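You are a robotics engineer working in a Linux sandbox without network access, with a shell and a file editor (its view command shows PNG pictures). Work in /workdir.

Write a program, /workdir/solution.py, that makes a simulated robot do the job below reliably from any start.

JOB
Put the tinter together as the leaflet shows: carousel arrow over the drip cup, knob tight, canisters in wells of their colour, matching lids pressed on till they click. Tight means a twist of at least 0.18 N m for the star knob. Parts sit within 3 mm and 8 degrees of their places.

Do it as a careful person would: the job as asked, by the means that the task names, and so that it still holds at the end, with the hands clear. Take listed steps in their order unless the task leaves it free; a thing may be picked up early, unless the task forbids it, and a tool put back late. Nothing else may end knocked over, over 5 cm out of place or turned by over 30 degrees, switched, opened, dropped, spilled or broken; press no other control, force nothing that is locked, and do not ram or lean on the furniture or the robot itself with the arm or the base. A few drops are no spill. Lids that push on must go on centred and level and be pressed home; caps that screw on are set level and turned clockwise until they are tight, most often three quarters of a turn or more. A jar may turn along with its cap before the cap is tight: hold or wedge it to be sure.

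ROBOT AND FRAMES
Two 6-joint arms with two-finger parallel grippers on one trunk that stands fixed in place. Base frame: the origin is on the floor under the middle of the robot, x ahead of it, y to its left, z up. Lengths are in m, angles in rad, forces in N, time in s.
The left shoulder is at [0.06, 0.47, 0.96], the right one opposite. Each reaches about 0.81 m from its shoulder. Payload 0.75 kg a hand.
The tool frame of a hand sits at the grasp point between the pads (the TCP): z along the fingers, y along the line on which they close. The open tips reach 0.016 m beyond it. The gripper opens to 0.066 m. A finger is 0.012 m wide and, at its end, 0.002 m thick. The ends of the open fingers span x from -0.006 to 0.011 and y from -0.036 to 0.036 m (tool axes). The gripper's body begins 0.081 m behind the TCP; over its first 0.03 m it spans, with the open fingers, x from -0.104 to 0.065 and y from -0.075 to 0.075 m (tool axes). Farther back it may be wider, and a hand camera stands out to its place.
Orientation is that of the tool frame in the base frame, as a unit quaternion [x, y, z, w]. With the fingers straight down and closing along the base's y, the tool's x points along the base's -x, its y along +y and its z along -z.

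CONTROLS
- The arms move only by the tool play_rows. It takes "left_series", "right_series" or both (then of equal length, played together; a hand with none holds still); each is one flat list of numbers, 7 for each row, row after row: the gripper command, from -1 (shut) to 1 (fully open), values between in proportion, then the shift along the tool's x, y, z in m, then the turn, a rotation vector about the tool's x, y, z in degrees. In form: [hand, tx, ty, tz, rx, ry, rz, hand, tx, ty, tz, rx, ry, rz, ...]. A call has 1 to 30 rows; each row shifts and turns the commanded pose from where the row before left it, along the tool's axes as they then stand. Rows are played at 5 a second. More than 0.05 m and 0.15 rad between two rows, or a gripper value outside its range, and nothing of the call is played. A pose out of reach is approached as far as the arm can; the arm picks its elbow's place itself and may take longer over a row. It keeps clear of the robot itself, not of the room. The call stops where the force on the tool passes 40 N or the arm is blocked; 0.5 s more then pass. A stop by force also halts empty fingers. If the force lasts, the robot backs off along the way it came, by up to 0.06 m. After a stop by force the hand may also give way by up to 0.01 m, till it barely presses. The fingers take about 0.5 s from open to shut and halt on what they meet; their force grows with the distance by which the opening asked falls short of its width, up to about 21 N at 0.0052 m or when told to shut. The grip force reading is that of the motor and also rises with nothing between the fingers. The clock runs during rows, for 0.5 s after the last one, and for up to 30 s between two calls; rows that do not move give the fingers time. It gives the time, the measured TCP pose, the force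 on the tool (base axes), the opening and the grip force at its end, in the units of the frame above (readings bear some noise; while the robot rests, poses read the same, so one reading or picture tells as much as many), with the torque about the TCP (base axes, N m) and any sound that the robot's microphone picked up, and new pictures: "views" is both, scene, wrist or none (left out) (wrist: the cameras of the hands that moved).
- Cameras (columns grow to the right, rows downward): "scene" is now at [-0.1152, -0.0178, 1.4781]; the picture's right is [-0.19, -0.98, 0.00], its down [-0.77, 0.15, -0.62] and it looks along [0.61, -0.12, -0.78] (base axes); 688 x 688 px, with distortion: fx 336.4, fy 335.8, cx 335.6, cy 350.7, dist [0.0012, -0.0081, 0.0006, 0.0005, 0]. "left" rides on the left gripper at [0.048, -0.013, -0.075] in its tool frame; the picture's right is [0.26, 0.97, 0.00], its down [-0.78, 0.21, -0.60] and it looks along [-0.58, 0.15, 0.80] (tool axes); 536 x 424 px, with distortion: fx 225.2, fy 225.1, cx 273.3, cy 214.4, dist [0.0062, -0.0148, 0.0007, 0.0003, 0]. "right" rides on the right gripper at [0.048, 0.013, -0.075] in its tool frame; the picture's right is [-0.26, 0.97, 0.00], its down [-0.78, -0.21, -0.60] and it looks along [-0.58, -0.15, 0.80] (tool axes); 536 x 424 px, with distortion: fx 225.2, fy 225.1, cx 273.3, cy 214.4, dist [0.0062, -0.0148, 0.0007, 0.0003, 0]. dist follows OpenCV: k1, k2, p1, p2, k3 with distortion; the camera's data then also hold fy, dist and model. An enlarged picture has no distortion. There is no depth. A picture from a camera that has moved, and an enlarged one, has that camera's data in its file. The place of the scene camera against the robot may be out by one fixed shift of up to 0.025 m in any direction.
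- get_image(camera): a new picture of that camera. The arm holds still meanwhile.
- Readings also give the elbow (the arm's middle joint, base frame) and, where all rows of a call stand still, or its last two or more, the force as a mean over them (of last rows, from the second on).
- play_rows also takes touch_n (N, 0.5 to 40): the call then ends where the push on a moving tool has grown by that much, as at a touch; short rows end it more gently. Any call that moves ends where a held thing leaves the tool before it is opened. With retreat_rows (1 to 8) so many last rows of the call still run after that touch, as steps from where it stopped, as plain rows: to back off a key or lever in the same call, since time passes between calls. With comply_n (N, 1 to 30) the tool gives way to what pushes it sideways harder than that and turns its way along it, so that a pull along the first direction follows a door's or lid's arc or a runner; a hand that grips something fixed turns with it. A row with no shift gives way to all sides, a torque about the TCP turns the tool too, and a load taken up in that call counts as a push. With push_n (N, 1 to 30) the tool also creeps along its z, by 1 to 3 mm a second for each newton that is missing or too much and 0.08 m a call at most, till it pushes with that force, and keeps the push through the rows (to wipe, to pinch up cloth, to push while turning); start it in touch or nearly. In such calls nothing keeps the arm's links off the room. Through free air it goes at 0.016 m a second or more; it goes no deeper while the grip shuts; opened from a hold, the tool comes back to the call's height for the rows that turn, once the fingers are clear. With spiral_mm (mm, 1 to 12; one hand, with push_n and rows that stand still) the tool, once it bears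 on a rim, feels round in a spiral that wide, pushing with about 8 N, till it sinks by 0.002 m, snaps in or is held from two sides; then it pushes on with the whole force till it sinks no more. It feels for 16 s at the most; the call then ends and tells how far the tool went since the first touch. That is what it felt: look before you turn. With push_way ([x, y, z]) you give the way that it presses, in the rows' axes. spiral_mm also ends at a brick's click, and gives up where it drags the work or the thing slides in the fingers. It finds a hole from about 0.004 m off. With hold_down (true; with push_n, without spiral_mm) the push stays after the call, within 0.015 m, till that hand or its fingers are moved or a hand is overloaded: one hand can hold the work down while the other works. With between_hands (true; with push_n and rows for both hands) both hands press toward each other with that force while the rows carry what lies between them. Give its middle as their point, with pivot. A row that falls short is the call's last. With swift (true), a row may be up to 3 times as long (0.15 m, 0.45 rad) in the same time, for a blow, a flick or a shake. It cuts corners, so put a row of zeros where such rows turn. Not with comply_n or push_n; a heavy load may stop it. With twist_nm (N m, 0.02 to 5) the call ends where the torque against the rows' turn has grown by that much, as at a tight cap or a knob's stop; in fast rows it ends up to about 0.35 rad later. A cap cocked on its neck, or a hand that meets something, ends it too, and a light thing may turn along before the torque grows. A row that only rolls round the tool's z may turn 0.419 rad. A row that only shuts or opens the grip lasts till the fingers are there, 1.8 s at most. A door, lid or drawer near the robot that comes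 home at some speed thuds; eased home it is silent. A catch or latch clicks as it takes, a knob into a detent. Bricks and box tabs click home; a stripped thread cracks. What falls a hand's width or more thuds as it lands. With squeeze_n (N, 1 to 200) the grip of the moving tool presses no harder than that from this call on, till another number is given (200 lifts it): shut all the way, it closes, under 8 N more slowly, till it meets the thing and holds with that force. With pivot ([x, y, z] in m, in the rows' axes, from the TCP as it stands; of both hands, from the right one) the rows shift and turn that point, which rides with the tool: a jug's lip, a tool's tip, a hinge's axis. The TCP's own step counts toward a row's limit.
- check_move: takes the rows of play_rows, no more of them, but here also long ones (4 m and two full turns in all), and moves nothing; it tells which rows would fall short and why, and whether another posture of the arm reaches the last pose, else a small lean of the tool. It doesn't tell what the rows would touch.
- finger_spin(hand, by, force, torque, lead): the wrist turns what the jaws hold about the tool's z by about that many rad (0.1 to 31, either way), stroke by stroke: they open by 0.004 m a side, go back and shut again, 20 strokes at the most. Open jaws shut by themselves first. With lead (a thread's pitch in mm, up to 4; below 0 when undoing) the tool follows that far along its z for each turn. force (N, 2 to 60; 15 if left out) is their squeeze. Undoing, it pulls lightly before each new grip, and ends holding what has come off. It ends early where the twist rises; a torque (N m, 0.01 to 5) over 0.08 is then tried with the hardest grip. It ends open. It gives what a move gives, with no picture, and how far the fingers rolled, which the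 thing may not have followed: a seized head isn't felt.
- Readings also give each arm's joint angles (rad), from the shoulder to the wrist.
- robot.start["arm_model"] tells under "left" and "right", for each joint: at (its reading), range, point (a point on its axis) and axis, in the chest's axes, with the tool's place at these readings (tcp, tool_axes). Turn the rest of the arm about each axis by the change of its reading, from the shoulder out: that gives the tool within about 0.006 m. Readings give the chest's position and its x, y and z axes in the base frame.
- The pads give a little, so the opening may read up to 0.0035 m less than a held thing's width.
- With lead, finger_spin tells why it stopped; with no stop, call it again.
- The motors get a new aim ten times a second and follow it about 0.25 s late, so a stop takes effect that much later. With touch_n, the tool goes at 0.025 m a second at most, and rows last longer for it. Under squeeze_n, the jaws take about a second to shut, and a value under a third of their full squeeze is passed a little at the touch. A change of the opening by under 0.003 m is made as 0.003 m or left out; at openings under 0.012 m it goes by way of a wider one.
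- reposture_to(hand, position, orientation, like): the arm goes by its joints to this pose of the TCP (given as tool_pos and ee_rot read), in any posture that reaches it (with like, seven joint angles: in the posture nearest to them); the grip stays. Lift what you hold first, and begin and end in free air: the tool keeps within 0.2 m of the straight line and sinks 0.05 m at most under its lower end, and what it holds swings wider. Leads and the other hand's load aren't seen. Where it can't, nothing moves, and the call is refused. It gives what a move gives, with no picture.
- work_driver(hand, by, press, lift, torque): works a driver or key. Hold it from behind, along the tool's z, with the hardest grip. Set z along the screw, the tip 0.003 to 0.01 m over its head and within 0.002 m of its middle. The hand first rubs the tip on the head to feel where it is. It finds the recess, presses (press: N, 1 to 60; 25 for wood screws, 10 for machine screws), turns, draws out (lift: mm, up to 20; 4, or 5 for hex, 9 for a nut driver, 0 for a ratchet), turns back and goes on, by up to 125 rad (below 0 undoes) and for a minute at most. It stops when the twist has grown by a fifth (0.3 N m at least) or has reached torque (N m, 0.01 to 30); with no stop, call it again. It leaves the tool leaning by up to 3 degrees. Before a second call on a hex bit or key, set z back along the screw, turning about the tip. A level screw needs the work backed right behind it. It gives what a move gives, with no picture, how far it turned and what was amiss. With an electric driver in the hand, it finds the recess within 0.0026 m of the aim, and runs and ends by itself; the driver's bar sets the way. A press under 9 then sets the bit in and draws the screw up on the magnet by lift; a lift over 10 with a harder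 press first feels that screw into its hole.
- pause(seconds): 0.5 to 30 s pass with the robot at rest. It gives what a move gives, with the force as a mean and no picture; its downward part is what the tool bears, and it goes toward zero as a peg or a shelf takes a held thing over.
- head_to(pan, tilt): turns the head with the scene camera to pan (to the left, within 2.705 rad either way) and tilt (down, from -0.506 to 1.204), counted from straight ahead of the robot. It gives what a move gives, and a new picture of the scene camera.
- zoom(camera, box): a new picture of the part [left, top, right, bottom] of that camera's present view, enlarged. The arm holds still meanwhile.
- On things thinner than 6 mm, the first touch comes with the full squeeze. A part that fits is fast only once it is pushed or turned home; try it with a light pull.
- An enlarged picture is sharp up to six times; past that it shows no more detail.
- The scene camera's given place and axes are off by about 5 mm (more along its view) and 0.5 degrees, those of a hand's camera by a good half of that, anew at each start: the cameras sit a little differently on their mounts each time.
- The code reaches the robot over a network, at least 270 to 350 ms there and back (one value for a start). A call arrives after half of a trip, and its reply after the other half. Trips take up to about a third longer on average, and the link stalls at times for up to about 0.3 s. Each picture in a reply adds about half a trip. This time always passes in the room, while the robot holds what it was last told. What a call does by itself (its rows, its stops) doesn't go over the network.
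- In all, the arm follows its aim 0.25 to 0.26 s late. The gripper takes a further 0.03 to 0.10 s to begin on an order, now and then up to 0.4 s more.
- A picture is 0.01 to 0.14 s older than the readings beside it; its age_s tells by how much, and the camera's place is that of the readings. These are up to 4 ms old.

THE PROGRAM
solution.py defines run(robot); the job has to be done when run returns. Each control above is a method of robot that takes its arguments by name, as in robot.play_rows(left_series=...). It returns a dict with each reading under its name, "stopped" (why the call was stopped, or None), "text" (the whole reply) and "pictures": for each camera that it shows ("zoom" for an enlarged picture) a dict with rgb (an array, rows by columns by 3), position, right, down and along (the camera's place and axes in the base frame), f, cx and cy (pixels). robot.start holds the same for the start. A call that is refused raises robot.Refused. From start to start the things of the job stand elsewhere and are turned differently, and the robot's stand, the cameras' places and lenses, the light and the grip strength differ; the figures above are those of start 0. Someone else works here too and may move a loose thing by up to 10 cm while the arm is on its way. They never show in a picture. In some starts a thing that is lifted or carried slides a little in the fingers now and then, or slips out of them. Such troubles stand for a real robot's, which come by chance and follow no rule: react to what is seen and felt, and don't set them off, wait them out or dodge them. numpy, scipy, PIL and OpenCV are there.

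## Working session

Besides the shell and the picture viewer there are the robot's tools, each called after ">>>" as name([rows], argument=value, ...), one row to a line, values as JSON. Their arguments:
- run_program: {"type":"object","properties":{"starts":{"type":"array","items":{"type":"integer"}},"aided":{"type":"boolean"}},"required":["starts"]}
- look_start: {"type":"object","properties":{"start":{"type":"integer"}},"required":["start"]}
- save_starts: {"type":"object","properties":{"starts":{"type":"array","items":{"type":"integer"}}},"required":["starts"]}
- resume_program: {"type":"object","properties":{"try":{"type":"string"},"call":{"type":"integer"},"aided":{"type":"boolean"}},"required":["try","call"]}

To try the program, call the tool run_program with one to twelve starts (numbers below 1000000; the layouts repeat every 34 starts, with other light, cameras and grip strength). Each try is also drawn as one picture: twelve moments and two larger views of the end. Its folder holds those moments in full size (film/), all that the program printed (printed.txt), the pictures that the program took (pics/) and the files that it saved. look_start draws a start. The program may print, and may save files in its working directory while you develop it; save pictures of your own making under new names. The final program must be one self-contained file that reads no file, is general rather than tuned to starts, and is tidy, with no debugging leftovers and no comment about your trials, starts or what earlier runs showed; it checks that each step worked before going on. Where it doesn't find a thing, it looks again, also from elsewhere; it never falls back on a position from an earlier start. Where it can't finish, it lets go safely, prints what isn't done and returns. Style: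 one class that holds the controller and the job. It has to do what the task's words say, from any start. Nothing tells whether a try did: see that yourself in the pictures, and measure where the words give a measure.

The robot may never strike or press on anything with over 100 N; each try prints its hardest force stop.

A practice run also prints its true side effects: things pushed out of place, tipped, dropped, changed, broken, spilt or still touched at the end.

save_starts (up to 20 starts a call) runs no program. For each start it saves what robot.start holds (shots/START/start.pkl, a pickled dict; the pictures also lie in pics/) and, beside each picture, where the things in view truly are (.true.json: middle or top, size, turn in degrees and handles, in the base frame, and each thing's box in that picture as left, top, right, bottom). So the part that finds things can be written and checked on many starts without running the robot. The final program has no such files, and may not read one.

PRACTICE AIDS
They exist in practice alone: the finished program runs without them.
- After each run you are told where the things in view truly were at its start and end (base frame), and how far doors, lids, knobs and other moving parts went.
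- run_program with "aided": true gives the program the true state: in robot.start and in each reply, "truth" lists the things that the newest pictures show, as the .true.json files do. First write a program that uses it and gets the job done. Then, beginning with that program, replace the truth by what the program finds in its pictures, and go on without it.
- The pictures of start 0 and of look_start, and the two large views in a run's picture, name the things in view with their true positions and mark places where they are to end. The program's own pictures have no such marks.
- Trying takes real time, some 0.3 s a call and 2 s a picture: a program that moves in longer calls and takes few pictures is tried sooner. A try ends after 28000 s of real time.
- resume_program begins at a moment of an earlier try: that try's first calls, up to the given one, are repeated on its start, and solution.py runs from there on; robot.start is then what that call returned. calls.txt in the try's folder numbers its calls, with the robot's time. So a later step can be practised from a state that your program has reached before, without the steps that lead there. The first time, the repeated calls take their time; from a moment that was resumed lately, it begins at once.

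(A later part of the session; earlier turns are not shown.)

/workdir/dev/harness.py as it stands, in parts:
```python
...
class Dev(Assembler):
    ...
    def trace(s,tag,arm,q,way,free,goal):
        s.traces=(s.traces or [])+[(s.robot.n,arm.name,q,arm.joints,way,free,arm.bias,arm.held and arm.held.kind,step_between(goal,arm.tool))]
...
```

```bash
cd /workdir && cat dev/harness.py && cat dev/solution_dev.py && cat tools/ed.py tools/build.py && cat dev/replay.py && ls dev tools && ls runs | tail -20
```

```text
exec(open('/workdir/tools/lib.py').read())
import io, traceback, copyreg
class _P(pickle.Pickler):
    def persistent_id(self,o):
        for n,s in SHAPES.items():
            if o is s: return n
        return None
class _U(pickle.Unpickler):
    def persistent_load(self,p): return SHAPES[p]
def dump(o,path):
    with open(path,'wb') as f: _P(f).dump(o)
def undump(path):
    with open(path,'rb') as f: return _U(f).load()
class Proxy:
    def __init__(s,r): s.r=r; s.start=r.start; s.Refused=r.Refused; s.n=0; s.last=r.start; s.log=[]
    def __getattr__(s,k):
        f=getattr(s.r,k)
        def g(**a):
            s.n+=1
            try: r=f(**a)
            except s.Refused as e:
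                with open('trace.txt','a') as o: print('   REFUSED',k,{x:np.round(y,3).tolist() if isinstance(y,list) else y for x,y in a.items()},file=o)
                raise
            if 'time_s' in r: s.last=r
            s.log.append((s.n,k,a,{x:y for x,y in r.items() if x!='pictures'})); return r
        return g
def fmt(x):
    if isinstance(x,np.ndarray): return '['+' '.join('%.1f'%v if abs(v)>=1 or True else '%.2f'%v for v in x.ravel())+']'
    if isinstance(x,(float,np.floating)): return '%.2f'%x
    return str(x)
class Enough(Exception): pass
class Dev(Assembler):
    nlook=0; traces=None; pictures=True
    def say(s,*a):
        with open('trace.txt','a') as f: print('%d t%.0f'%(s.robot.n,s.robot.last['time_s']),*map(fmt,a),file=f)
        if a[0] in ('STOP',): print('%d t%.0f'%(s.robot.n,s.robot.last['time_s']),*[fmt(x)[:90] for x in a],flush=True)
    def take(s,arm,part,way):
        stood=stands(part.pose); s.pending=None; Assembler.take(s,arm,part,way)
        slips=s.cfg.get('slips',{}).get(part.kind)
        if slips and stood: s.pending=slips.pop(0)
        if not stood or len(s.undone())>s.cfg.get('dropfrom',20): return
        drops=s.cfg.get('drop',{}); k=part.name if part.name in drops else part.kind
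        if drops.get(k):
            tilt=drops[k].pop(0)
            if tilt is not None:
                if tilt: s.glide(arm,nudged(arm.tool,np.r_[0,0,0,tilt*DEG*arm.tool[:3,1]]))
                s.say('DROPPING',part.name); wide=min((arm.width+.008)/.033-1,1)
                s.robot.play_rows(**{arm.name+'_series':[wide,0,0,0,0,0,0]*3})
                s.moved(arm,s.robot.play_rows(**{arm.name+'_series':[-1,0,0,0,0,0,0]}))
                s.look(arm)
    pending=None
    def swing(s,arm,q):
        if not arm.held or s.pending is None: return Assembler.swing(s,arm,q)
        if s.pending>1: s.pending-=1; return Assembler.swing(s,arm,q)
        share,s.pending=s.pending,None; q1=arm.joints+share*(q-arm.joints)
        if share>.3: Assembler.swing(s,arm,arm.joints+(share-.15)*(q-arm.joints))
        path=np.linspace(arm.joints,q1,int(np.abs(q1-arm.joints).max()/.05)+2)[1:]
        rows=[r for p in path for r in s.rows_to(arm,s.aim_for(arm,p,q1-arm.joints))]; arm.jaws=wide=min((arm.width+.008)/.033-1,1)
        rows[-1][0]=wide; s.say('DROPPING',arm.held.name,arm.held.pose[:3,3]*1e3)
        s.note(s.robot.play_rows(**{arm.name+'_series':[float(v) for r in rows+[[wide,0,0,0,0,0,0]]*3 for v in r]})); s.reset_aim(arm)
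        raise RuntimeError(f'the {s.lose(arm).name} was dropped')
    def enter(s,arm,mouth,over,offset):
        drops=s.cfg.get('seatdrop',{}).get(arm.held.kind)
        if drops and mouth==arm.seat.mouths[-1] and not arm.seat.wayside:
            d=drops.pop(0)
            if d is not None:
                s.glide(arm,over(d[0]*MM,np.array([d[1],0,0])*MM),pace=8*MM,free=False)
                s.say('DROPPING at seat',arm.held.name,d); wide=min((arm.width+.008)/.033-1,1)
                s.robot.play_rows(**{arm.name+'_series':[wide,0,0,0,0,0,0]*3}); arm.jaws=wide
                s.note(s.robot.pause(seconds=.5))
                raise RuntimeError(f'the {s.lose(arm).name} was dropped')
        return Assembler.enter(s,arm,mouth,over,offset)
    def look(s,arm,unsure=None):
        with open('looks.pkl','ab') as f: _P(f).dump((s.robot.n+1,arm.name,unsure,s.things,s.arms))
        return Assembler.look(s,arm,unsure)
    def heard(s,reply): return reply.get('heard') or ''
    def truth(s,n): return [(t['centre'],t['yaw']) for t in s.robot.last.get('truth',[]) if n in t['name']]
    def trace(s,tag,arm,q,way,free,goal):
        s.traces=(s.traces or [])+[(s.robot.n,arm.name,q,arm.joints,way,free,arm.bias,arm.held and arm.held.kind,step_between(goal,arm.tool))]
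    def shown(s,tag,view,cam):
        save([overlay(view,cam,s.things,1)],'%s_%d.jpg'%(tag,s.robot.n),1)
    def looked(s,arm,views,before,cam,slid):
        low=[(t.name,int(t.seen),round(float(t.support),2)) for t in s.things if t.seen>=20 and t.support<.45 and t.kind!='leaflet' and t is not arm.held]
        h=arm.held
        s.say('    look',step_between(before,cam)*1e3,*(('held',int(h.seen),h.support,slid*1e3) if h else ()),low or '')
        if s.pictures: save([overlay(v,cam,s.things,2 if k==0 else 1) for k,v in enumerate(views)],'look_%d.jpg'%s.robot.n,len(views))
    def checkpoint(s,step):
        if step==0:
            step=20-len(s.undone())
            if step>=s.cfg['until']<20: raise Enough()
        st={k:v for k,v in vars(s).items() if k not in('robot','traces','prepare')}
        dump((step,st,{k:v for k,v in s.robot.start.items()}),'state_%d.pkl'%s.robot.n); s.say('== checkpoint',step)
def begin(robot):
    P=Proxy(robot); cfg=json.load(open('/workdir/dev/cfg.json'))
    cfg.update(cfg.get('starts',{}).get(os.getcwd().split('start')[-1],{}))
    if robot.start['time_s']>0:
        step,st,start=undump('/workdir/runs/%s/state_%d.pkl'%(cfg['try'],cfg['call']))
        job=Dev.__new__(Dev); vars(job).update({'postures':[],'shunned':[],**st}); job.robot=P; P.n=cfg['call']; P.start=start
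    else:
        job=Dev(P); step=None
    job.cfg=cfg
    for t in job.things: settle(t,t.pose)
    return job,step,cfg
def finish(job):
    job.checkpoint(99)
    pickle.dump((job.robot.log,job.traces),open('log.pkl','wb'))
def run_steps(robot):
    job,step,cfg=begin(robot)
    if step is not None: job.prepare=lambda: None
    try: job.assemble()
    except Enough: pass
    except Exception: traceback.print_exc(file=__import__('sys').stdout)
    finish(job)

def run_drops(robot):
    job,step,cfg=begin(robot)
    try:
        job.prepare()
        for part in [t for k in cfg['kinds'] for t in job.things if t.kind==k]:
            if part not in job.things or not stands(part.pose): continue
            job.cfg['drop']={part.kind:[0]}
            try:
                ways=[(w,a) for a,_,ws in job.takes([part]) for w in ws]
                if not ways: continue
                w,a=min(ways,key=lambda o:o[0][0]); job.take(a,part,w)
            except RuntimeError as e: job.say('MISHAP',e)
            try:
                for a in job.arms: job.withdraw(a)
                job.survey(); job.checkpoint(1)
                job.say('TRUTH',[(t['name'],t['centre'],t['yaw']) for t in job.robot.last.get('truth',[]) if part.kind in t['name']])
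            except RuntimeError as e: job.say('MISHAP',e)
    except Exception: traceback.print_exc(file=__import__('sys').stdout)
    finish(job)

def fling(job,part,x,y,yaws,tilt,height):
    """Takes the part and lets it fall from this tilt at this place."""
    takes=[(a,part,grasps_at(a,part,part.pose,LIFT,job.things,EITHER_LEAN)) for a in job.arms]; moves=[]
    for yaw in yaws:
        for roll in (HEADINGS[::9] if part.handling.period else [0]):
            f=upright([x,y,TABLE_Z+height],yaw*DEG)@pose(turn=about_y(tilt*DEG)@about_z(roll))@pose(-part.shape.middle)
            moves+=job.moves(takes,job.places_for(part,seat_at(f),ANY_LEAN),seat_at(f))
    m=cheapest(moves); job.say('FLING',part.name,m.cost); arm=m.arm
    job.take(arm,part,m.take); job.travel(arm,m.put[3:]); wide=min((arm.width+.012)/.033-1,1)
    job.robot.play_rows(**{arm.name+'_series':[wide,0,0,0,0,0,0]*4}); arm.jaws=wide
    job.forget(part); arm.held=None; job.moved(arm,job.robot.pause(seconds=1))
    job.withdraw(arm); job.survey(); job.checkpoint(1)
def run_tests(robot):
    job,step,cfg=begin(robot)
    try:
        if step is None: job.prepare()
        for name,host,*where in cfg['tests']:
            try:
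                if where:
                    part=min([t for t in job.named(name) if is_loose(t)],key=lambda t:np.linalg.norm(t.pose[:2,3]-where[:2]))
                    fling(job,part,*where)
                if host=='shove':
                    part=[t for t in job.named(name) if not stands(t.pose)][0]; s=job.plan_shove(part)
                    job.say('BEFORE',carry(part.pose,part.shape.middle)*1e3,part.pose[:3,2]*10,s and [np.r_[carry(f,part.shape.middle)*1e3,f[:3,2]*10].round() for a,e,f in shoves(part) if np.allclose(a,s[2]) and np.allclose(e,s[3])])
                    if s: job.shove(part,*s)
                elif host: job.work_through([(name,host)])
            except (RuntimeError,IndexError,AttributeError) as e:
                job.say('MISHAP test',e)
                for a in job.arms: job.withdraw(a)
                job.survey()
    except Exception: traceback.print_exc(file=__import__('sys').stdout)
    finish(job)
exec(open('/workdir/dev/harness.py').read())
def run(robot): (run_tests if "tests" in open("/workdir/dev/cfg.json").read() else run_steps)(robot)
def sub(p,a,b,n=1):
    p=p if '/' in p else '/workdir/src/'+[f for f in __import__('os').listdir('/workdir/src') if f.startswith(p)][0]
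    s=open(p).read(); assert s.count(a)>=1,(p,a); assert n is None or s.count(a)==n,(p,a,s.count(a)); open(p,'w').write(s.replace(a,b))
import glob,re
src=''.join(open(f).read() for f in sorted(glob.glob('/workdir/src/[a-y]_*.py')))
out=''.join(l for l in src.splitlines(True) if not l.rstrip().endswith('# dev'))
open('/workdir/final.py','w').write(out)
compile(out,'final.py','exec'); print(len(out.splitlines()),'lines, longest',max(map(len,out.splitlines())))
"""Offline access to the looks of a dev run."""
exec(open('/workdir/dev/harness.py').read())
def pics_of(run):
    fs=sorted((f[:-4] for f in glob.glob(run+'/pics/*.png') if not f.split('/')[-1].startswith('000')),key=lambda f:int(f.split('/')[-1].split('_')[0]))
    calls=[e[0] for e in pickle.load(open(run+'/log.pkl','rb'))[0] if e[1] in('get_image','zoom')]
    return dict(zip(calls,fs[-len(calls):]))
class Fake:
    def __init__(s): s.n=0; s.last={'time_s':0}
    def get_image(s,camera): return {'pictures':{camera:s.pic}}
def looks(run,wanted=None):
    run='/workdir/runs/'+run; pics=pics_of(run); f=open(run+'/looks.pkl','rb')
    while True:
        try: n,name,unsure,things,arms=_U(f).load()
        except EOFError: return
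        if wanted is None or n in wanted:
            job=Assembler.__new__(Assembler); job.robot=Fake(); job.looked=lambda *a:None; job.say=lambda *a:None
            job.things,job.arms,job.last_seen,job.doubted=things,arms,{},[]
            job.robot.pic=load(pics[n]); job.file=pics[n]
            yield n,job,[a for a in arms if a.name==name][0],unsure
dev:
armerr.pkl
bench_map.py
bench_search.py
bundle.py
cfg.json
colours.pkl
data.py
dims.py
dry.py
dry_fall.py
dry_wide.py
fric.pkl
harness.py
maps.pkl
plan_test.py
replay.py
s6.pkl
show.py
solution_dev.py
src_v1
stats.py
t_barrel.py
t_crop.py
t_fallen.py
t_flip.py
t_knob.py
t_land.py
t_lid.py
t_peck.py
t_refit.py
t_shove.py
t_slips.py
t_spacer.py
t_survey.py
t_tilt.py
t_torque.py
t_trunk.py
t_way.py

tools:
build.py
common.py
dist.py
ed.py
lib.py
mont.py
036_start225
036_start226
036_start227
036_start228
036_start229
036_start230
037_start210
038_start231
038_start232
038_start233
038_start234
039_start0
039_start6
040_start0
040_start6
041_start1
041_start2
042_start1
042_start10
042_start11
```

```bash
cd /workdir && cat dev/dry.py dev/dry_wide.py dev/t_barrel.py
```

```text
"""Kinematic dry run of the planner on stored maps."""
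exec(open('/workdir/dev/harness.py').read())
import sys
class Dry(Assembler):
    cfg={}; verbose=False
    def say(s,*a):
        if s.verbose or a[0]=='MISHAP': print('   ',*map(fmt,a))
        if a[0]=='  travel': s.trav.append(a[1:])
        if len(a)>7 and isinstance(a[5],str) and a[5]=='cost': s.mv.append((a[0],max(a[6],a[7]),a[-1] if isinstance(a[-1],str) else 'way'))
    def checkpoint(s,k): pass
    def prepare(s):
        for arm in s.arms: s.park(arm)
    def survey(s):
        for arm in s.arms: s.park(arm)
    def scout(s,n): pass
    def look(s,arm,unsure=None): pass
    def glide(s,arm,*goals,**o): s.go(arm,goals[-1])
    def swing(s,arm,q): arm.joints=q; arm.parked=False; s.follow(arm); s.swings+=1
    def set_jaws(s,arm,width,**o): arm.width=width or 0.03
    def go(s,arm,tool):
        q=nearest(readings_for(arm,tool),arm.joints); s.swing(arm,q); s.swings-=1
    def take(s,arm,part,way):
        tool=part.pose@grasp_on(part,*way[1:3]); s.park(s.other(arm))
        s.travel(arm,nearest(readings_for(arm,shifted(tool,LIFT*UP)),way[3:])); s.go(arm,tool)
        arm.width=part.handling.width; arm.held,arm.grip=part,inverse(arm.tool)@part.pose
        home=part.seat or seat_at(part.pose,RACK_DEPTH*(part.kind=='plunger' and stands(part.pose)))
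        out=s.way_out(part); arm.home,part.seat=(home,0,way[3:]),None
        s.go(arm,shifted(tool,max(LIFT,home.depth+HOVER)*UP+out))
    def put(s,arm,seat,turn,like):
        part=arm.held; frame=pose_of(seat)@upright([0,0,0],turn); tool=frame@inverse(arm.grip)
        s.travel(arm,nearest(readings_for(arm,shifted(tool,(seat.depth+HOVER)*UP)),like)); s.go(arm,tool)
        arm.held,part.seat=None,seat if seat.host else None; settle(part,frame)
        arm.width=part.handling.opening; s.go(arm,shifted(tool,LIFT*UP))
    def tighten(s,knob):
        arm,way,angle=s.plan_strokes(knob); s.mv.append(('stroke%d'%round(angle/DEG),way[0],'final')); s.park(s.other(arm))
        s.travel(arm,nearest(readings_for(arm,shifted(knob.pose@grasp_on(knob,*way[1:3]),LIFT*UP)),way[3:]))
        knob.fast=True; knob.pose=shifted(knob.pose,-.0074*UP)
    def shove(s,part,arm,way,start,end):
        frame=[f for a,b,f in shoves(part) if np.allclose(a,start) and np.allclose(b,end)][0]
        tool=lambda p: pose(p)@grasp_on(EMPTY_HAND,*way[1:3]); s.park(s.other(arm))
        s.travel(arm,nearest(readings_for(arm,tool(start+LIFT*UP)),way[3:])); arm.width=0; s.go(arm,tool(start)); s.go(arm,tool(end))
        if s.verbose: print('    shove',arm.name,way[:3]/[1,DEG,DEG],start,end,carry(frame,part.shape.middle))
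        settle(part,nudged(frame,np.r_[0,0,0,0,0,s.rng.normal(0,.1)],carry(frame,part.shape.middle))); s.go(arm,tool(.8*end+.2*start+LIFT*UP)); s.mv.append(('PU',way[0],'shove')); s.survey()
    def press_home(s,lid): lid.fast=True
def dry(things,verbose=False,start=pickle.load(open('/workdir/shots/0/start.pkl','rb'))):
    R=type('R',(),dict(start=start,Refused=KeyError)); j=Dry(R); j.verbose=verbose; j.trav=[]; j.mv=[]; j.swings=0
    j.things=things
    if not j.named('rack'):
        P=np.array([b.pose[:2,3] for b in j.named('plunger')]); d=np.linalg.svd(P-P.mean(0))[2][0]
        j.things.append(body('rack',upright([*P.mean(0),TABLE_Z],np.arctan2(d[1],d[0])+np.pi/2)))
    t=time.time(); j.assemble()
    print('   moves',len(j.mv),'swings',j.swings,'tight travels',sum(x[0]<.03 for x in j.trav),'high',sum(max(x[1:])>.15 for x in j.trav),'%.0fs'%(time.time()-t),[(n,round(float(c),1),w) for n,c,w in j.mv if c>4 or w!='final' or 'stroke' in n])
    return j
if __name__=='__main__':
    M=pickle.load(open('/workdir/dev/maps.pkl','rb'))
    for f in glob.glob('/workdir/runs/0[2-9]*/state_*.pkl'):
        if int(f.split('_')[-1][:-4])<12 and int(f.split('/')[-2][:3])>=23:
            step,st,_=undump(f); M[f.split('/')[-2]]=[(b.name,b.pose) for b in st['things']]
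    L={int(k.split('start')[-1])%34:k for k in sorted(M)}
    for l in sorted(L):
        if len(sys.argv)<2 or str(l) in sys.argv[1:]:
            print(l,L[l]); dry([body(*b) for b in M[L[l]]],'-v' in sys.argv)
"""Dry runs with one part thrown some way from where it was taken. usage: kind n [layouts] | l,seed ... [-v]"""
import sys
_m=__name__; __name__='x'; exec(open('/workdir/dev/dry_fall.py').read().split('def topple')[0]); __name__=_m
import io,contextlib
def rest_of(kind,rng):
    u=rng.random()
    if kind=='stirrer': return lying(19.8,54,-8.2,rng.uniform(0,180))
    if kind=='canister': return lying(23,37,roll=rng.choice([68.5,-68.5])) if u<.85 else np.eye(4)
    if kind=='plunger': return FALLEN[kind][0]
    if kind=='lid': return FALLEN[kind][1] if u<.5 else np.eye(4)
    if kind=='knob': return FALLEN[kind][0] if u<.5 else FALLEN[kind][1] if u<.75 else np.eye(4)
    if kind=='cup': return FALLEN[kind][0] if u<.5 else FALLEN[kind][1] if u<.65 else np.eye(4)
    return np.eye(4)
def fits(b,others):
    g=gaps_to([t for t in others if t.kind!='carousel' or not t.seat],rim_points(b,b.pose))
    return g[:-2].min()>0 and g[-1]>0.004
def throw(j,part,rng):
    others=[t for t in j.things if t is not part]
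    for _ in range(200):
        yaw=rng.uniform(0,2*np.pi); mid=np.r_[part.pose[:2,3]+rng.normal(0,.08,2),TABLE_Z]
        b=body(part.name,upright(mid,yaw)@rest_of(part.kind,rng))
        if fits(b,others) and mid[0]<.84: break
    j.things=others+[b]; return b,yaw
KINDS={'cup':0,'spacer':2,'knob':3,'canister':4,'stirrer':5,'lid':6,'plunger':7}
def cases(kind,l,seeds):
    k=KINDS[kind]; path='/tmp/cases/%s_%d.pkl'%(kind,l); os.makedirs('/tmp/cases',exist_ok=True)
    j=fresh(l); R=j.robot
    if not os.path.exists(path):
        for s in STEPS[:k]: j.work_through(s)
        states=[]
        while j.undone([STEPS[k]]):
            c=clone(j); c.robot=None; n0=len(j.mv); mk=j.make; got=[]
            def make(move): got.append(j.things.index(move.part)); mk(move)
            j.make=make; j.advance(*j.undone([STEPS[k]])[0]); del j.make
            if got: states.append((vars(c),got[0]))
        dump(states,path)
    for seed in seeds:
        rng=np.random.default_rng(100*l+seed); states=undump(path); st,i=states[rng.integers(len(states))]
        c=Dry.__new__(Dry); vars(c).update(st); c.robot=R; c.mv=[]; c.rng=rng
        for t in c.things: settle(t,t.pose)
        for a in c.arms: c.park(a)
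        b,yaw=throw(c,c.things[i],rng)
        yield seed,c,b,yaw
if __name__=='__main__':
    kind=sys.argv[1]; n=int(sys.argv[2]); k=KINDS[kind]
    ONLY=[tuple(map(int,a.split(','))) for a in sys.argv if ',' in a]
    for l in (sorted({o[0] for o in ONLY}) or [int(a) for a in sys.argv[3:] if a.isdigit()] or sorted(L)):
        for seed,c,b,yaw in cases(kind,l,[s for ll,s in ONLY if ll==l] or range(n)):
            c.verbose='-v' in sys.argv; t=time.time(); mid=carry(b.pose,b.shape.middle); rel=mid[:2]-c.named('base')[0].pose[:2,3]; z=b.pose[2,2]
            say=c.say; mis=[]
            def sy(*a):
                if a[0]!='MISHAP': return say(*a)
                mis.append(a[1])
                if len(mis)>3: raise RuntimeError('x')
            c.say=sy
            with contextlib.redirect_stdout(sys.stdout if c.verbose else io.StringIO()):
                try: c.work_through(STEPS[k]); ok='ok  '
                except RuntimeError as e: ok="FAIL"
            far=min(np.linalg.norm(mid[:2]-a.link.shoulder[:2]) for a in c.arms)
            print(kind,'%d,%d'%(l,seed),ok,mid[:2].round(2),'r%.2f far%.2f'%(np.linalg.norm(rel),far),'yaw %.0f z%.0f'%(yaw/DEG,z),'%.0fs'%(time.time()-t),len(mis),{str(x)[:24] for x in mis} or '',' '.join('%s%.0f%s'%(n.split()[-1][:2],x,w[0]) for n,x,w in c.mv if x>3.5 or w!='final'),flush=True)
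"""Scores of all turns of a loose canister in the looks before it is taken."""
import sys
exec(open('/workdir/dev/replay.py').read())
def scores(view,camera,known,thing):
    out=[]
    for turn in np.arange(0,360,7.5)*DEG:
        trial=body(thing.name,thing.pose@upright([0,0,0],turn))
        e=visible_edges(view,camera,known+[trial],[len(known)],2.5); g,l=match_edges(view,e,3)
        out.append(np.sum(l/(1+(g/2)**2)-.2))
    return np.array(out)
if __name__=='__main__':
  for run in sys.argv[1:]:
    for n,j,arm,unsure in looks(run):
        if arm.held or unsure: continue
        things=j.things
        c=[t for t in things if t.kind=='canister' and is_loose(t) and np.linalg.norm(carry(t.pose,[0,0,.067])-carry(arm.tool,PAD))<.056]
        if not c: continue
        for t in things: settle(t,t.pose)
        view,cam=Assembler.look(j,arm); t=c[0]; t0=time.time()
        s=scores(view,cam,[o for o in things if o is not t],t); k=s.argmax(); ang=np.abs(wrapped(np.arange(48)*7.5*DEG))
        far=s[ang>25*DEG]
        print(run[4:],n,t.name[:3],'z%.1f'%t.pose[2,2],'h%.0f'%(1e3*np.linalg.norm(carry(t.pose,[0,0,.067])-carry(arm.tool,PAD))),int(t.seen),'%.2f'%t.support,'best %.0f'%(wrapped(k*7.5*DEG)/DEG),'near %+.0f far %+.0f med %.0f'%(s[ang<25*DEG].max()-np.median(s),far.max()-np.median(s),np.median(s)),flush=True)
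```

```bash
cd /workdir && cat dev/t_trunk.py; cat tools/lib.py; cat dev/dry_fall.py | head -40; cat dev/t_shove.py; grep -h "  left" runs/03[4-9]*/trace.txt runs/04*/trace.txt | wc -l
```

```text
exec(open('/workdir/dev/replay.py').read())
ims=[]
for run,ns in (('042_start11',(280,420,451,492)),('041_start2',(489,530))):
  for n,j,arm,unsure in looks(run,ns):
    view,cam=Assembler.look(j,arm)
    im=np.clip(255*(view.rgb/255)**.45,0,255).astype(np.uint8).copy(); print(n,cam[:3,3])
    for (x,z),col in (((.2,.74),(255,0,0)),((.16,.74),(255,128,0)),((.21,.845),(0,255,255)),((.16,.82),(0,255,0))):
        for p in project(view,cam,[(x,y,z) for y in np.arange(-.6,.4,.02)]):
            if np.all(np.isfinite(p)): cv2.circle(im,tuple(int(c) for c in p),1,col,-1)
    cv2.putText(im,str(n),(5,20),0,.6,(255,255,0),1); ims.append(im)
save(ims,'/tmp/m.jpg',3)
import glob, json, pickle, os, time
from PIL import Image
_src=''.join(open(_f).read() for _f in sorted(glob.glob('/workdir/src/[a-y]_*.py')))
import linecache; linecache.cache['all.py']=(len(_src),None,_src.splitlines(True),'all.py')
exec(compile(_src,'all.py','exec'), globals())
np.set_printoptions(precision=4,suppress=True,linewidth=200)
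def load(path):
    p=json.load(open(path+'.json'))
    p={k:(np.array(v) if isinstance(v,list) else v) for k,v in p.items()}
    p['rgb']=np.array(Image.open(path+'.png').convert('RGB'))
    return p
def overlay(view,camera,bodies,sc=2,reach=2):
    im=cv2.resize(np.clip(view.rgb,0,255).astype(np.uint8),None,fx=sc,fy=sc,interpolation=cv2.INTER_CUBIC)
    cs,_=cv2.findContours(cv2.resize(view.blind,None,fx=sc,fy=sc,interpolation=cv2.INTER_NEAREST),cv2.RETR_LIST,cv2.CHAIN_APPROX_SIMPLE)
    cv2.drawContours(im,cs,-1,(90,90,160),1)
    e=visible_edges(view,camera,bodies,range(len(bodies)))
    if len(e.owner):
        g,l=match_edges(view,e,reach)
        for p,gg,ll in zip(e.pixels,g,l):
            c=(0,255,0) if (abs(gg)<1 and ll>0.25) else ((255,0,255) if ll<=0.25 else (0,255,255))
            cv2.circle(im,tuple((((p+0.5)*sc-0.5)*16).astype(int)),14,c,-1,cv2.LINE_AA,4)
    return im
def save(ims,path,cols=2):
    h=max(i.shape[0] for i in ims); w=max(i.shape[1] for i in ims)
    W=np.zeros((h*((len(ims)+cols-1)//cols),w*cols,3),np.uint8)
    for k,i in enumerate(ims): W[k//cols*h:k//cols*h+i.shape[0],k%cols*w:k%cols*w+i.shape[1]]=i
    Image.fromarray(W).save(path)
def truth_bodies(things):
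    out=[]
    for t in things:
        n=t['name']; c=np.array(t['centre']); yaw=t['yaw']*DEG; z=t['foot_top_z'][0]
        name={'drip cup':'cup','tinter carousel':'carousel','brass spacer':'spacer','tint stirrer':'stirrer','pump plunger':'plunger','star knob':'knob'}.get(n) or n.replace(' tint','').replace(' canister lid',' lid')
        if name.endswith('canister'): c=c-0.0115*np.array([np.cos(yaw),np.sin(yaw),0])
        if name=='carousel': yaw+=np.pi/2
        out.append(body(name,upright([c[0],c[1],z],yaw)))
    return out
import sys
_n=__name__; __name__='x'; exec(open('/workdir/dev/dry.py').read()); __name__=_n
import copy
M=pickle.load(open('/workdir/dev/maps.pkl','rb'))
for f in glob.glob('/workdir/runs/0[2-9]*/state_*.pkl'):
    if int(f.split('_')[-1][:-4])<12 and int(f.split('/')[-2][:3])>=23:
        step,st,_=undump(f); M[f.split('/')[-2]]=[(b.name,b.pose) for b in st['things']]
L={int(k.split('start')[-1])%34:k for k in sorted(M)}
start=pickle.load(open('/workdir/shots/0/start.pkl','rb'))
def fresh(l):
    R=type('R',(),dict(start=start,Refused=KeyError)); j=Dry(R); j.trav=[]; j.mv=[]; j.swings=0
    j.things=[body(*b) for b in M[L[l]]]
    if not j.named('rack'):
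        P=np.array([b.pose[:2,3] for b in j.named('plunger')]); d=np.linalg.svd(P-P.mean(0))[2][0]
        j.things.append(body('rack',upright([*P.mean(0),TABLE_Z],np.arctan2(d[1],d[0])+np.pi/2)))
    j.prepare(); return j
def clone(j):
    R=j.robot; j.robot=None; dump(vars(j),'/tmp/c%d.pkl'%os.getpid()); j.robot=R
    k=Dry.__new__(Dry); vars(k).update(undump('/tmp/c%d.pkl'%os.getpid())); k.robot=R; k.mv=[]; return k
def topple(j,part,rng):
    others=[t for t in j.things if t is not part]
    for _ in range(200):
        yaw=rng.uniform(0,2*np.pi); d=rng.uniform(.0,.09) if part.kind=='stirrer' else rng.uniform(0,.05)
        mid=part.pose[:3,3]+d*np.array([np.cos(yaw),np.sin(yaw),0])+np.r_[rng.normal(0,.012,2),0]; mid[2]=TABLE_Z
        rest=lying(19.8,54,-8.2,rng.uniform(0,180)) if part.kind=='stirrer' else lying(23,37,roll=rng.choice([68.5,-68.5]))
        if part.kind=='lid': rest=FALLEN['lid'][int('wheel' not in sys.argv)]
        b=body(part.name,upright(mid,yaw)@rest); pts=carry(b.pose,outline(b.shape,UP,.006)[0])
        g=gaps_to([t for t in others if t.kind!='carousel'],np.c_[pts,np.zeros(len(pts))])
        if g[:-2].min()>0 and g[-1]>0: break
    j.things=others+[b]; return b,yaw
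kind=sys.argv[1]; n=int(sys.argv[2]); k={'canister':4,'stirrer':5,'lid':6}[kind]
ONLY=[tuple(map(int,a.split(','))) for a in sys.argv if ',' in a]
for l in (sorted({o[0] for o in ONLY}) or [int(a) for a in sys.argv[3:] if a.isdigit()] or sorted(L)):
    j=fresh(l)
    for s in STEPS[:k]: j.work_through(s)
    for seed in range(n):
        if ONLY and (l,seed) not in ONLY: continue
        rng=np.random.default_rng(100*l+seed); c=clone(j); c.verbose='-v' in sys.argv
        m=rng.integers(4)
        while len(c.undone([STEPS[k]]))>4-m: c.advance(*c.undone([STEPS[k]])[0])
import sys
_k=__name__; __name__='x'; exec(open('/workdir/dev/dry_wide.py').read()); __name__=_k
ims=[]
for a in sys.argv[1:]:
    kind,l,seed=a.split(',')
    if kind[0]=='0':
        _,st,stt=undump('/workdir/runs/%s/state_%s.pkl'%(kind,l)); c=fresh(0); c.things=st['things']
        for t in c.things: settle(t,t.pose)
        b=[t for t in c.things if not stands(t.pose)][0]
    else: _,c,b,_=next(cases(kind,int(l),[int(seed)]))
    m=carry(b.pose,b.shape.middle); im=np.full((360,360,3),255,np.uint8)
    px=lambda p:(int(180-(p[1]-m[1])*900),int(150-(p[0]-m[0])*900))
    def dots(P,col):
        for p in P: cv2.circle(im,px(p),1,col,-1)
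    for t in c.things: dots(rim_points(t,t.pose),(255,0,0) if t is b else (130,130,130))
    cv2.line(im,px([TRUNK_FRONT,-1]),px([TRUNK_FRONT,1]),(0,0,0)); cv2.circle(im,px([.06,-.47]),int(.76*900),(0,200,200)); cv2.putText(im,a,(4,14),0,.5,(0,0,0))
    t=time.time(); s=c.plan_shove(b); print(a,s and (s[0].name,s[1][:3]/[1,DEG,DEG]),'%.0fs'%(time.time()-t))
    if s:
        f=[f for a,e,f in shoves(b) if np.allclose(a,s[2]) and np.allclose(e,s[3])][0]; dots(rim_points(b,f),(0,170,0)); cv2.arrowedLine(im,px(s[2]),px(s[3]),(0,0,255),2)
    im[-1]=im[:,-1]=0; ims.append(im)
save(ims,'/tmp/m.png',3)
260
```

View /workdir/start0/pics/000_scene.png

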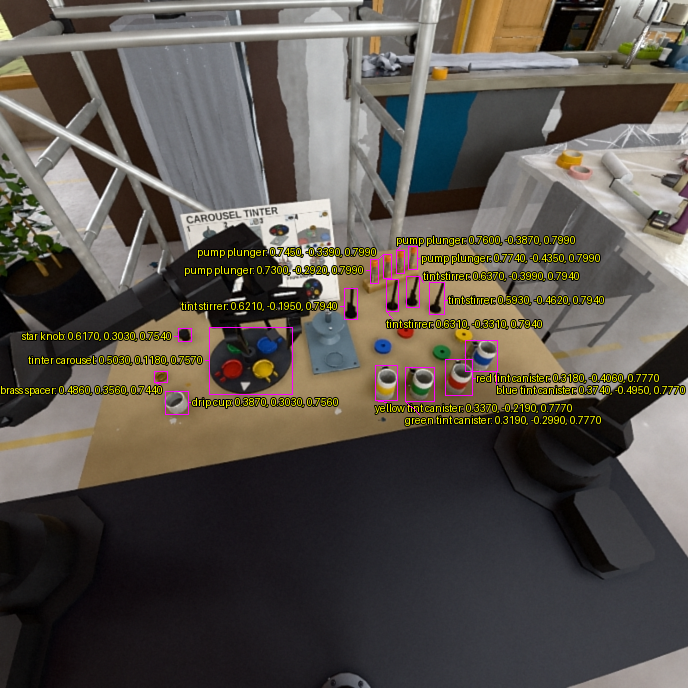

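```bash
cd /workdir && rm -rf /tmp/src_042 && cp -r src /tmp/src_042 && python - <<'E'
import re,glob,numpy as np
rows=[]
for f in sorted(glob.glob('runs/03[4-9]*/trace.txt')+glob.glob('runs/04*/trace.txt')):
    name=None
    for l in open(f):
        m=re.match(r'\d+ t\d+ (.*?) (left|right) lean/heading.*(final)?$',l)
        if m: name=m.group(1).split()[-1]; final=l.strip().endswith('final')
        m=re.match(r'(\d+) t\d+   left \[(.*)\] (\d+) (\S+)',l)
        if m and name: rows.append((name,final,f,m.group(1),np.array(m.group(2).split(),float),int(m.group(3)),float(m.group(4))))
for k in ('cup','carousel','spacer','canister','lid','plunger'):
    R=[r for r in rows if r[0]==k and r[1]]
    T=np.array([np.hypot(*r[4][3:5])/17.45 for r in R]); Z=np.array([r[4][2] for r in R]); S=np.array([r[6] for r in R])
    print(k,len(R),'tilt',np.sort(T)[-5:].round(1),'z',np.sort(Z)[[0,1,-3,-2,-1]],'sup',np.sort(S)[:4],'seen',min(r[5] for r in R))
for r in rows:
    if np.hypot(*r[4][3:5])/17.45>2.5: print(r)
E
```

```text
cup 21 tilt [0.5 0.5 0.5 0.5 0.5] z [-0.8 -0.8  0.2  0.3  0.5] sup [0.87 0.97 0.98 0.98] seen 98
carousel 21 tilt [0.1 0.1 0.2 0.2 0.4] z [-0.5 -0.3  0.3  0.4  0.5] sup [0.67 0.7  0.71 0.72] seen 365
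spacer 11 tilt [0.  0.  0.1 0.1 0.1] z [-0.7 -0.6  1.   1.5  1.9] sup [0.47 0.61 0.73 0.81] seen 36
canister 40 tilt [0.4 0.4 0.5 0.6 2.5] z [0.  0.2 1.5 1.6 5.5] sup [0.64 0.81 0.83 0.83] seen 93
lid 35 tilt [0.2 0.3 0.3 0.3 0.5] z [-0.8 -0.8  1.6  1.9  2. ] sup [0.08 0.1  0.12 0.72] seen 41
plunger 16 tilt [0.7 0.7 0.7 0.8 1. ] z [-0.3 -0.   0.4  0.4  0.6] sup [0.42 0.62 0.67 0.8 ] seen 8
```

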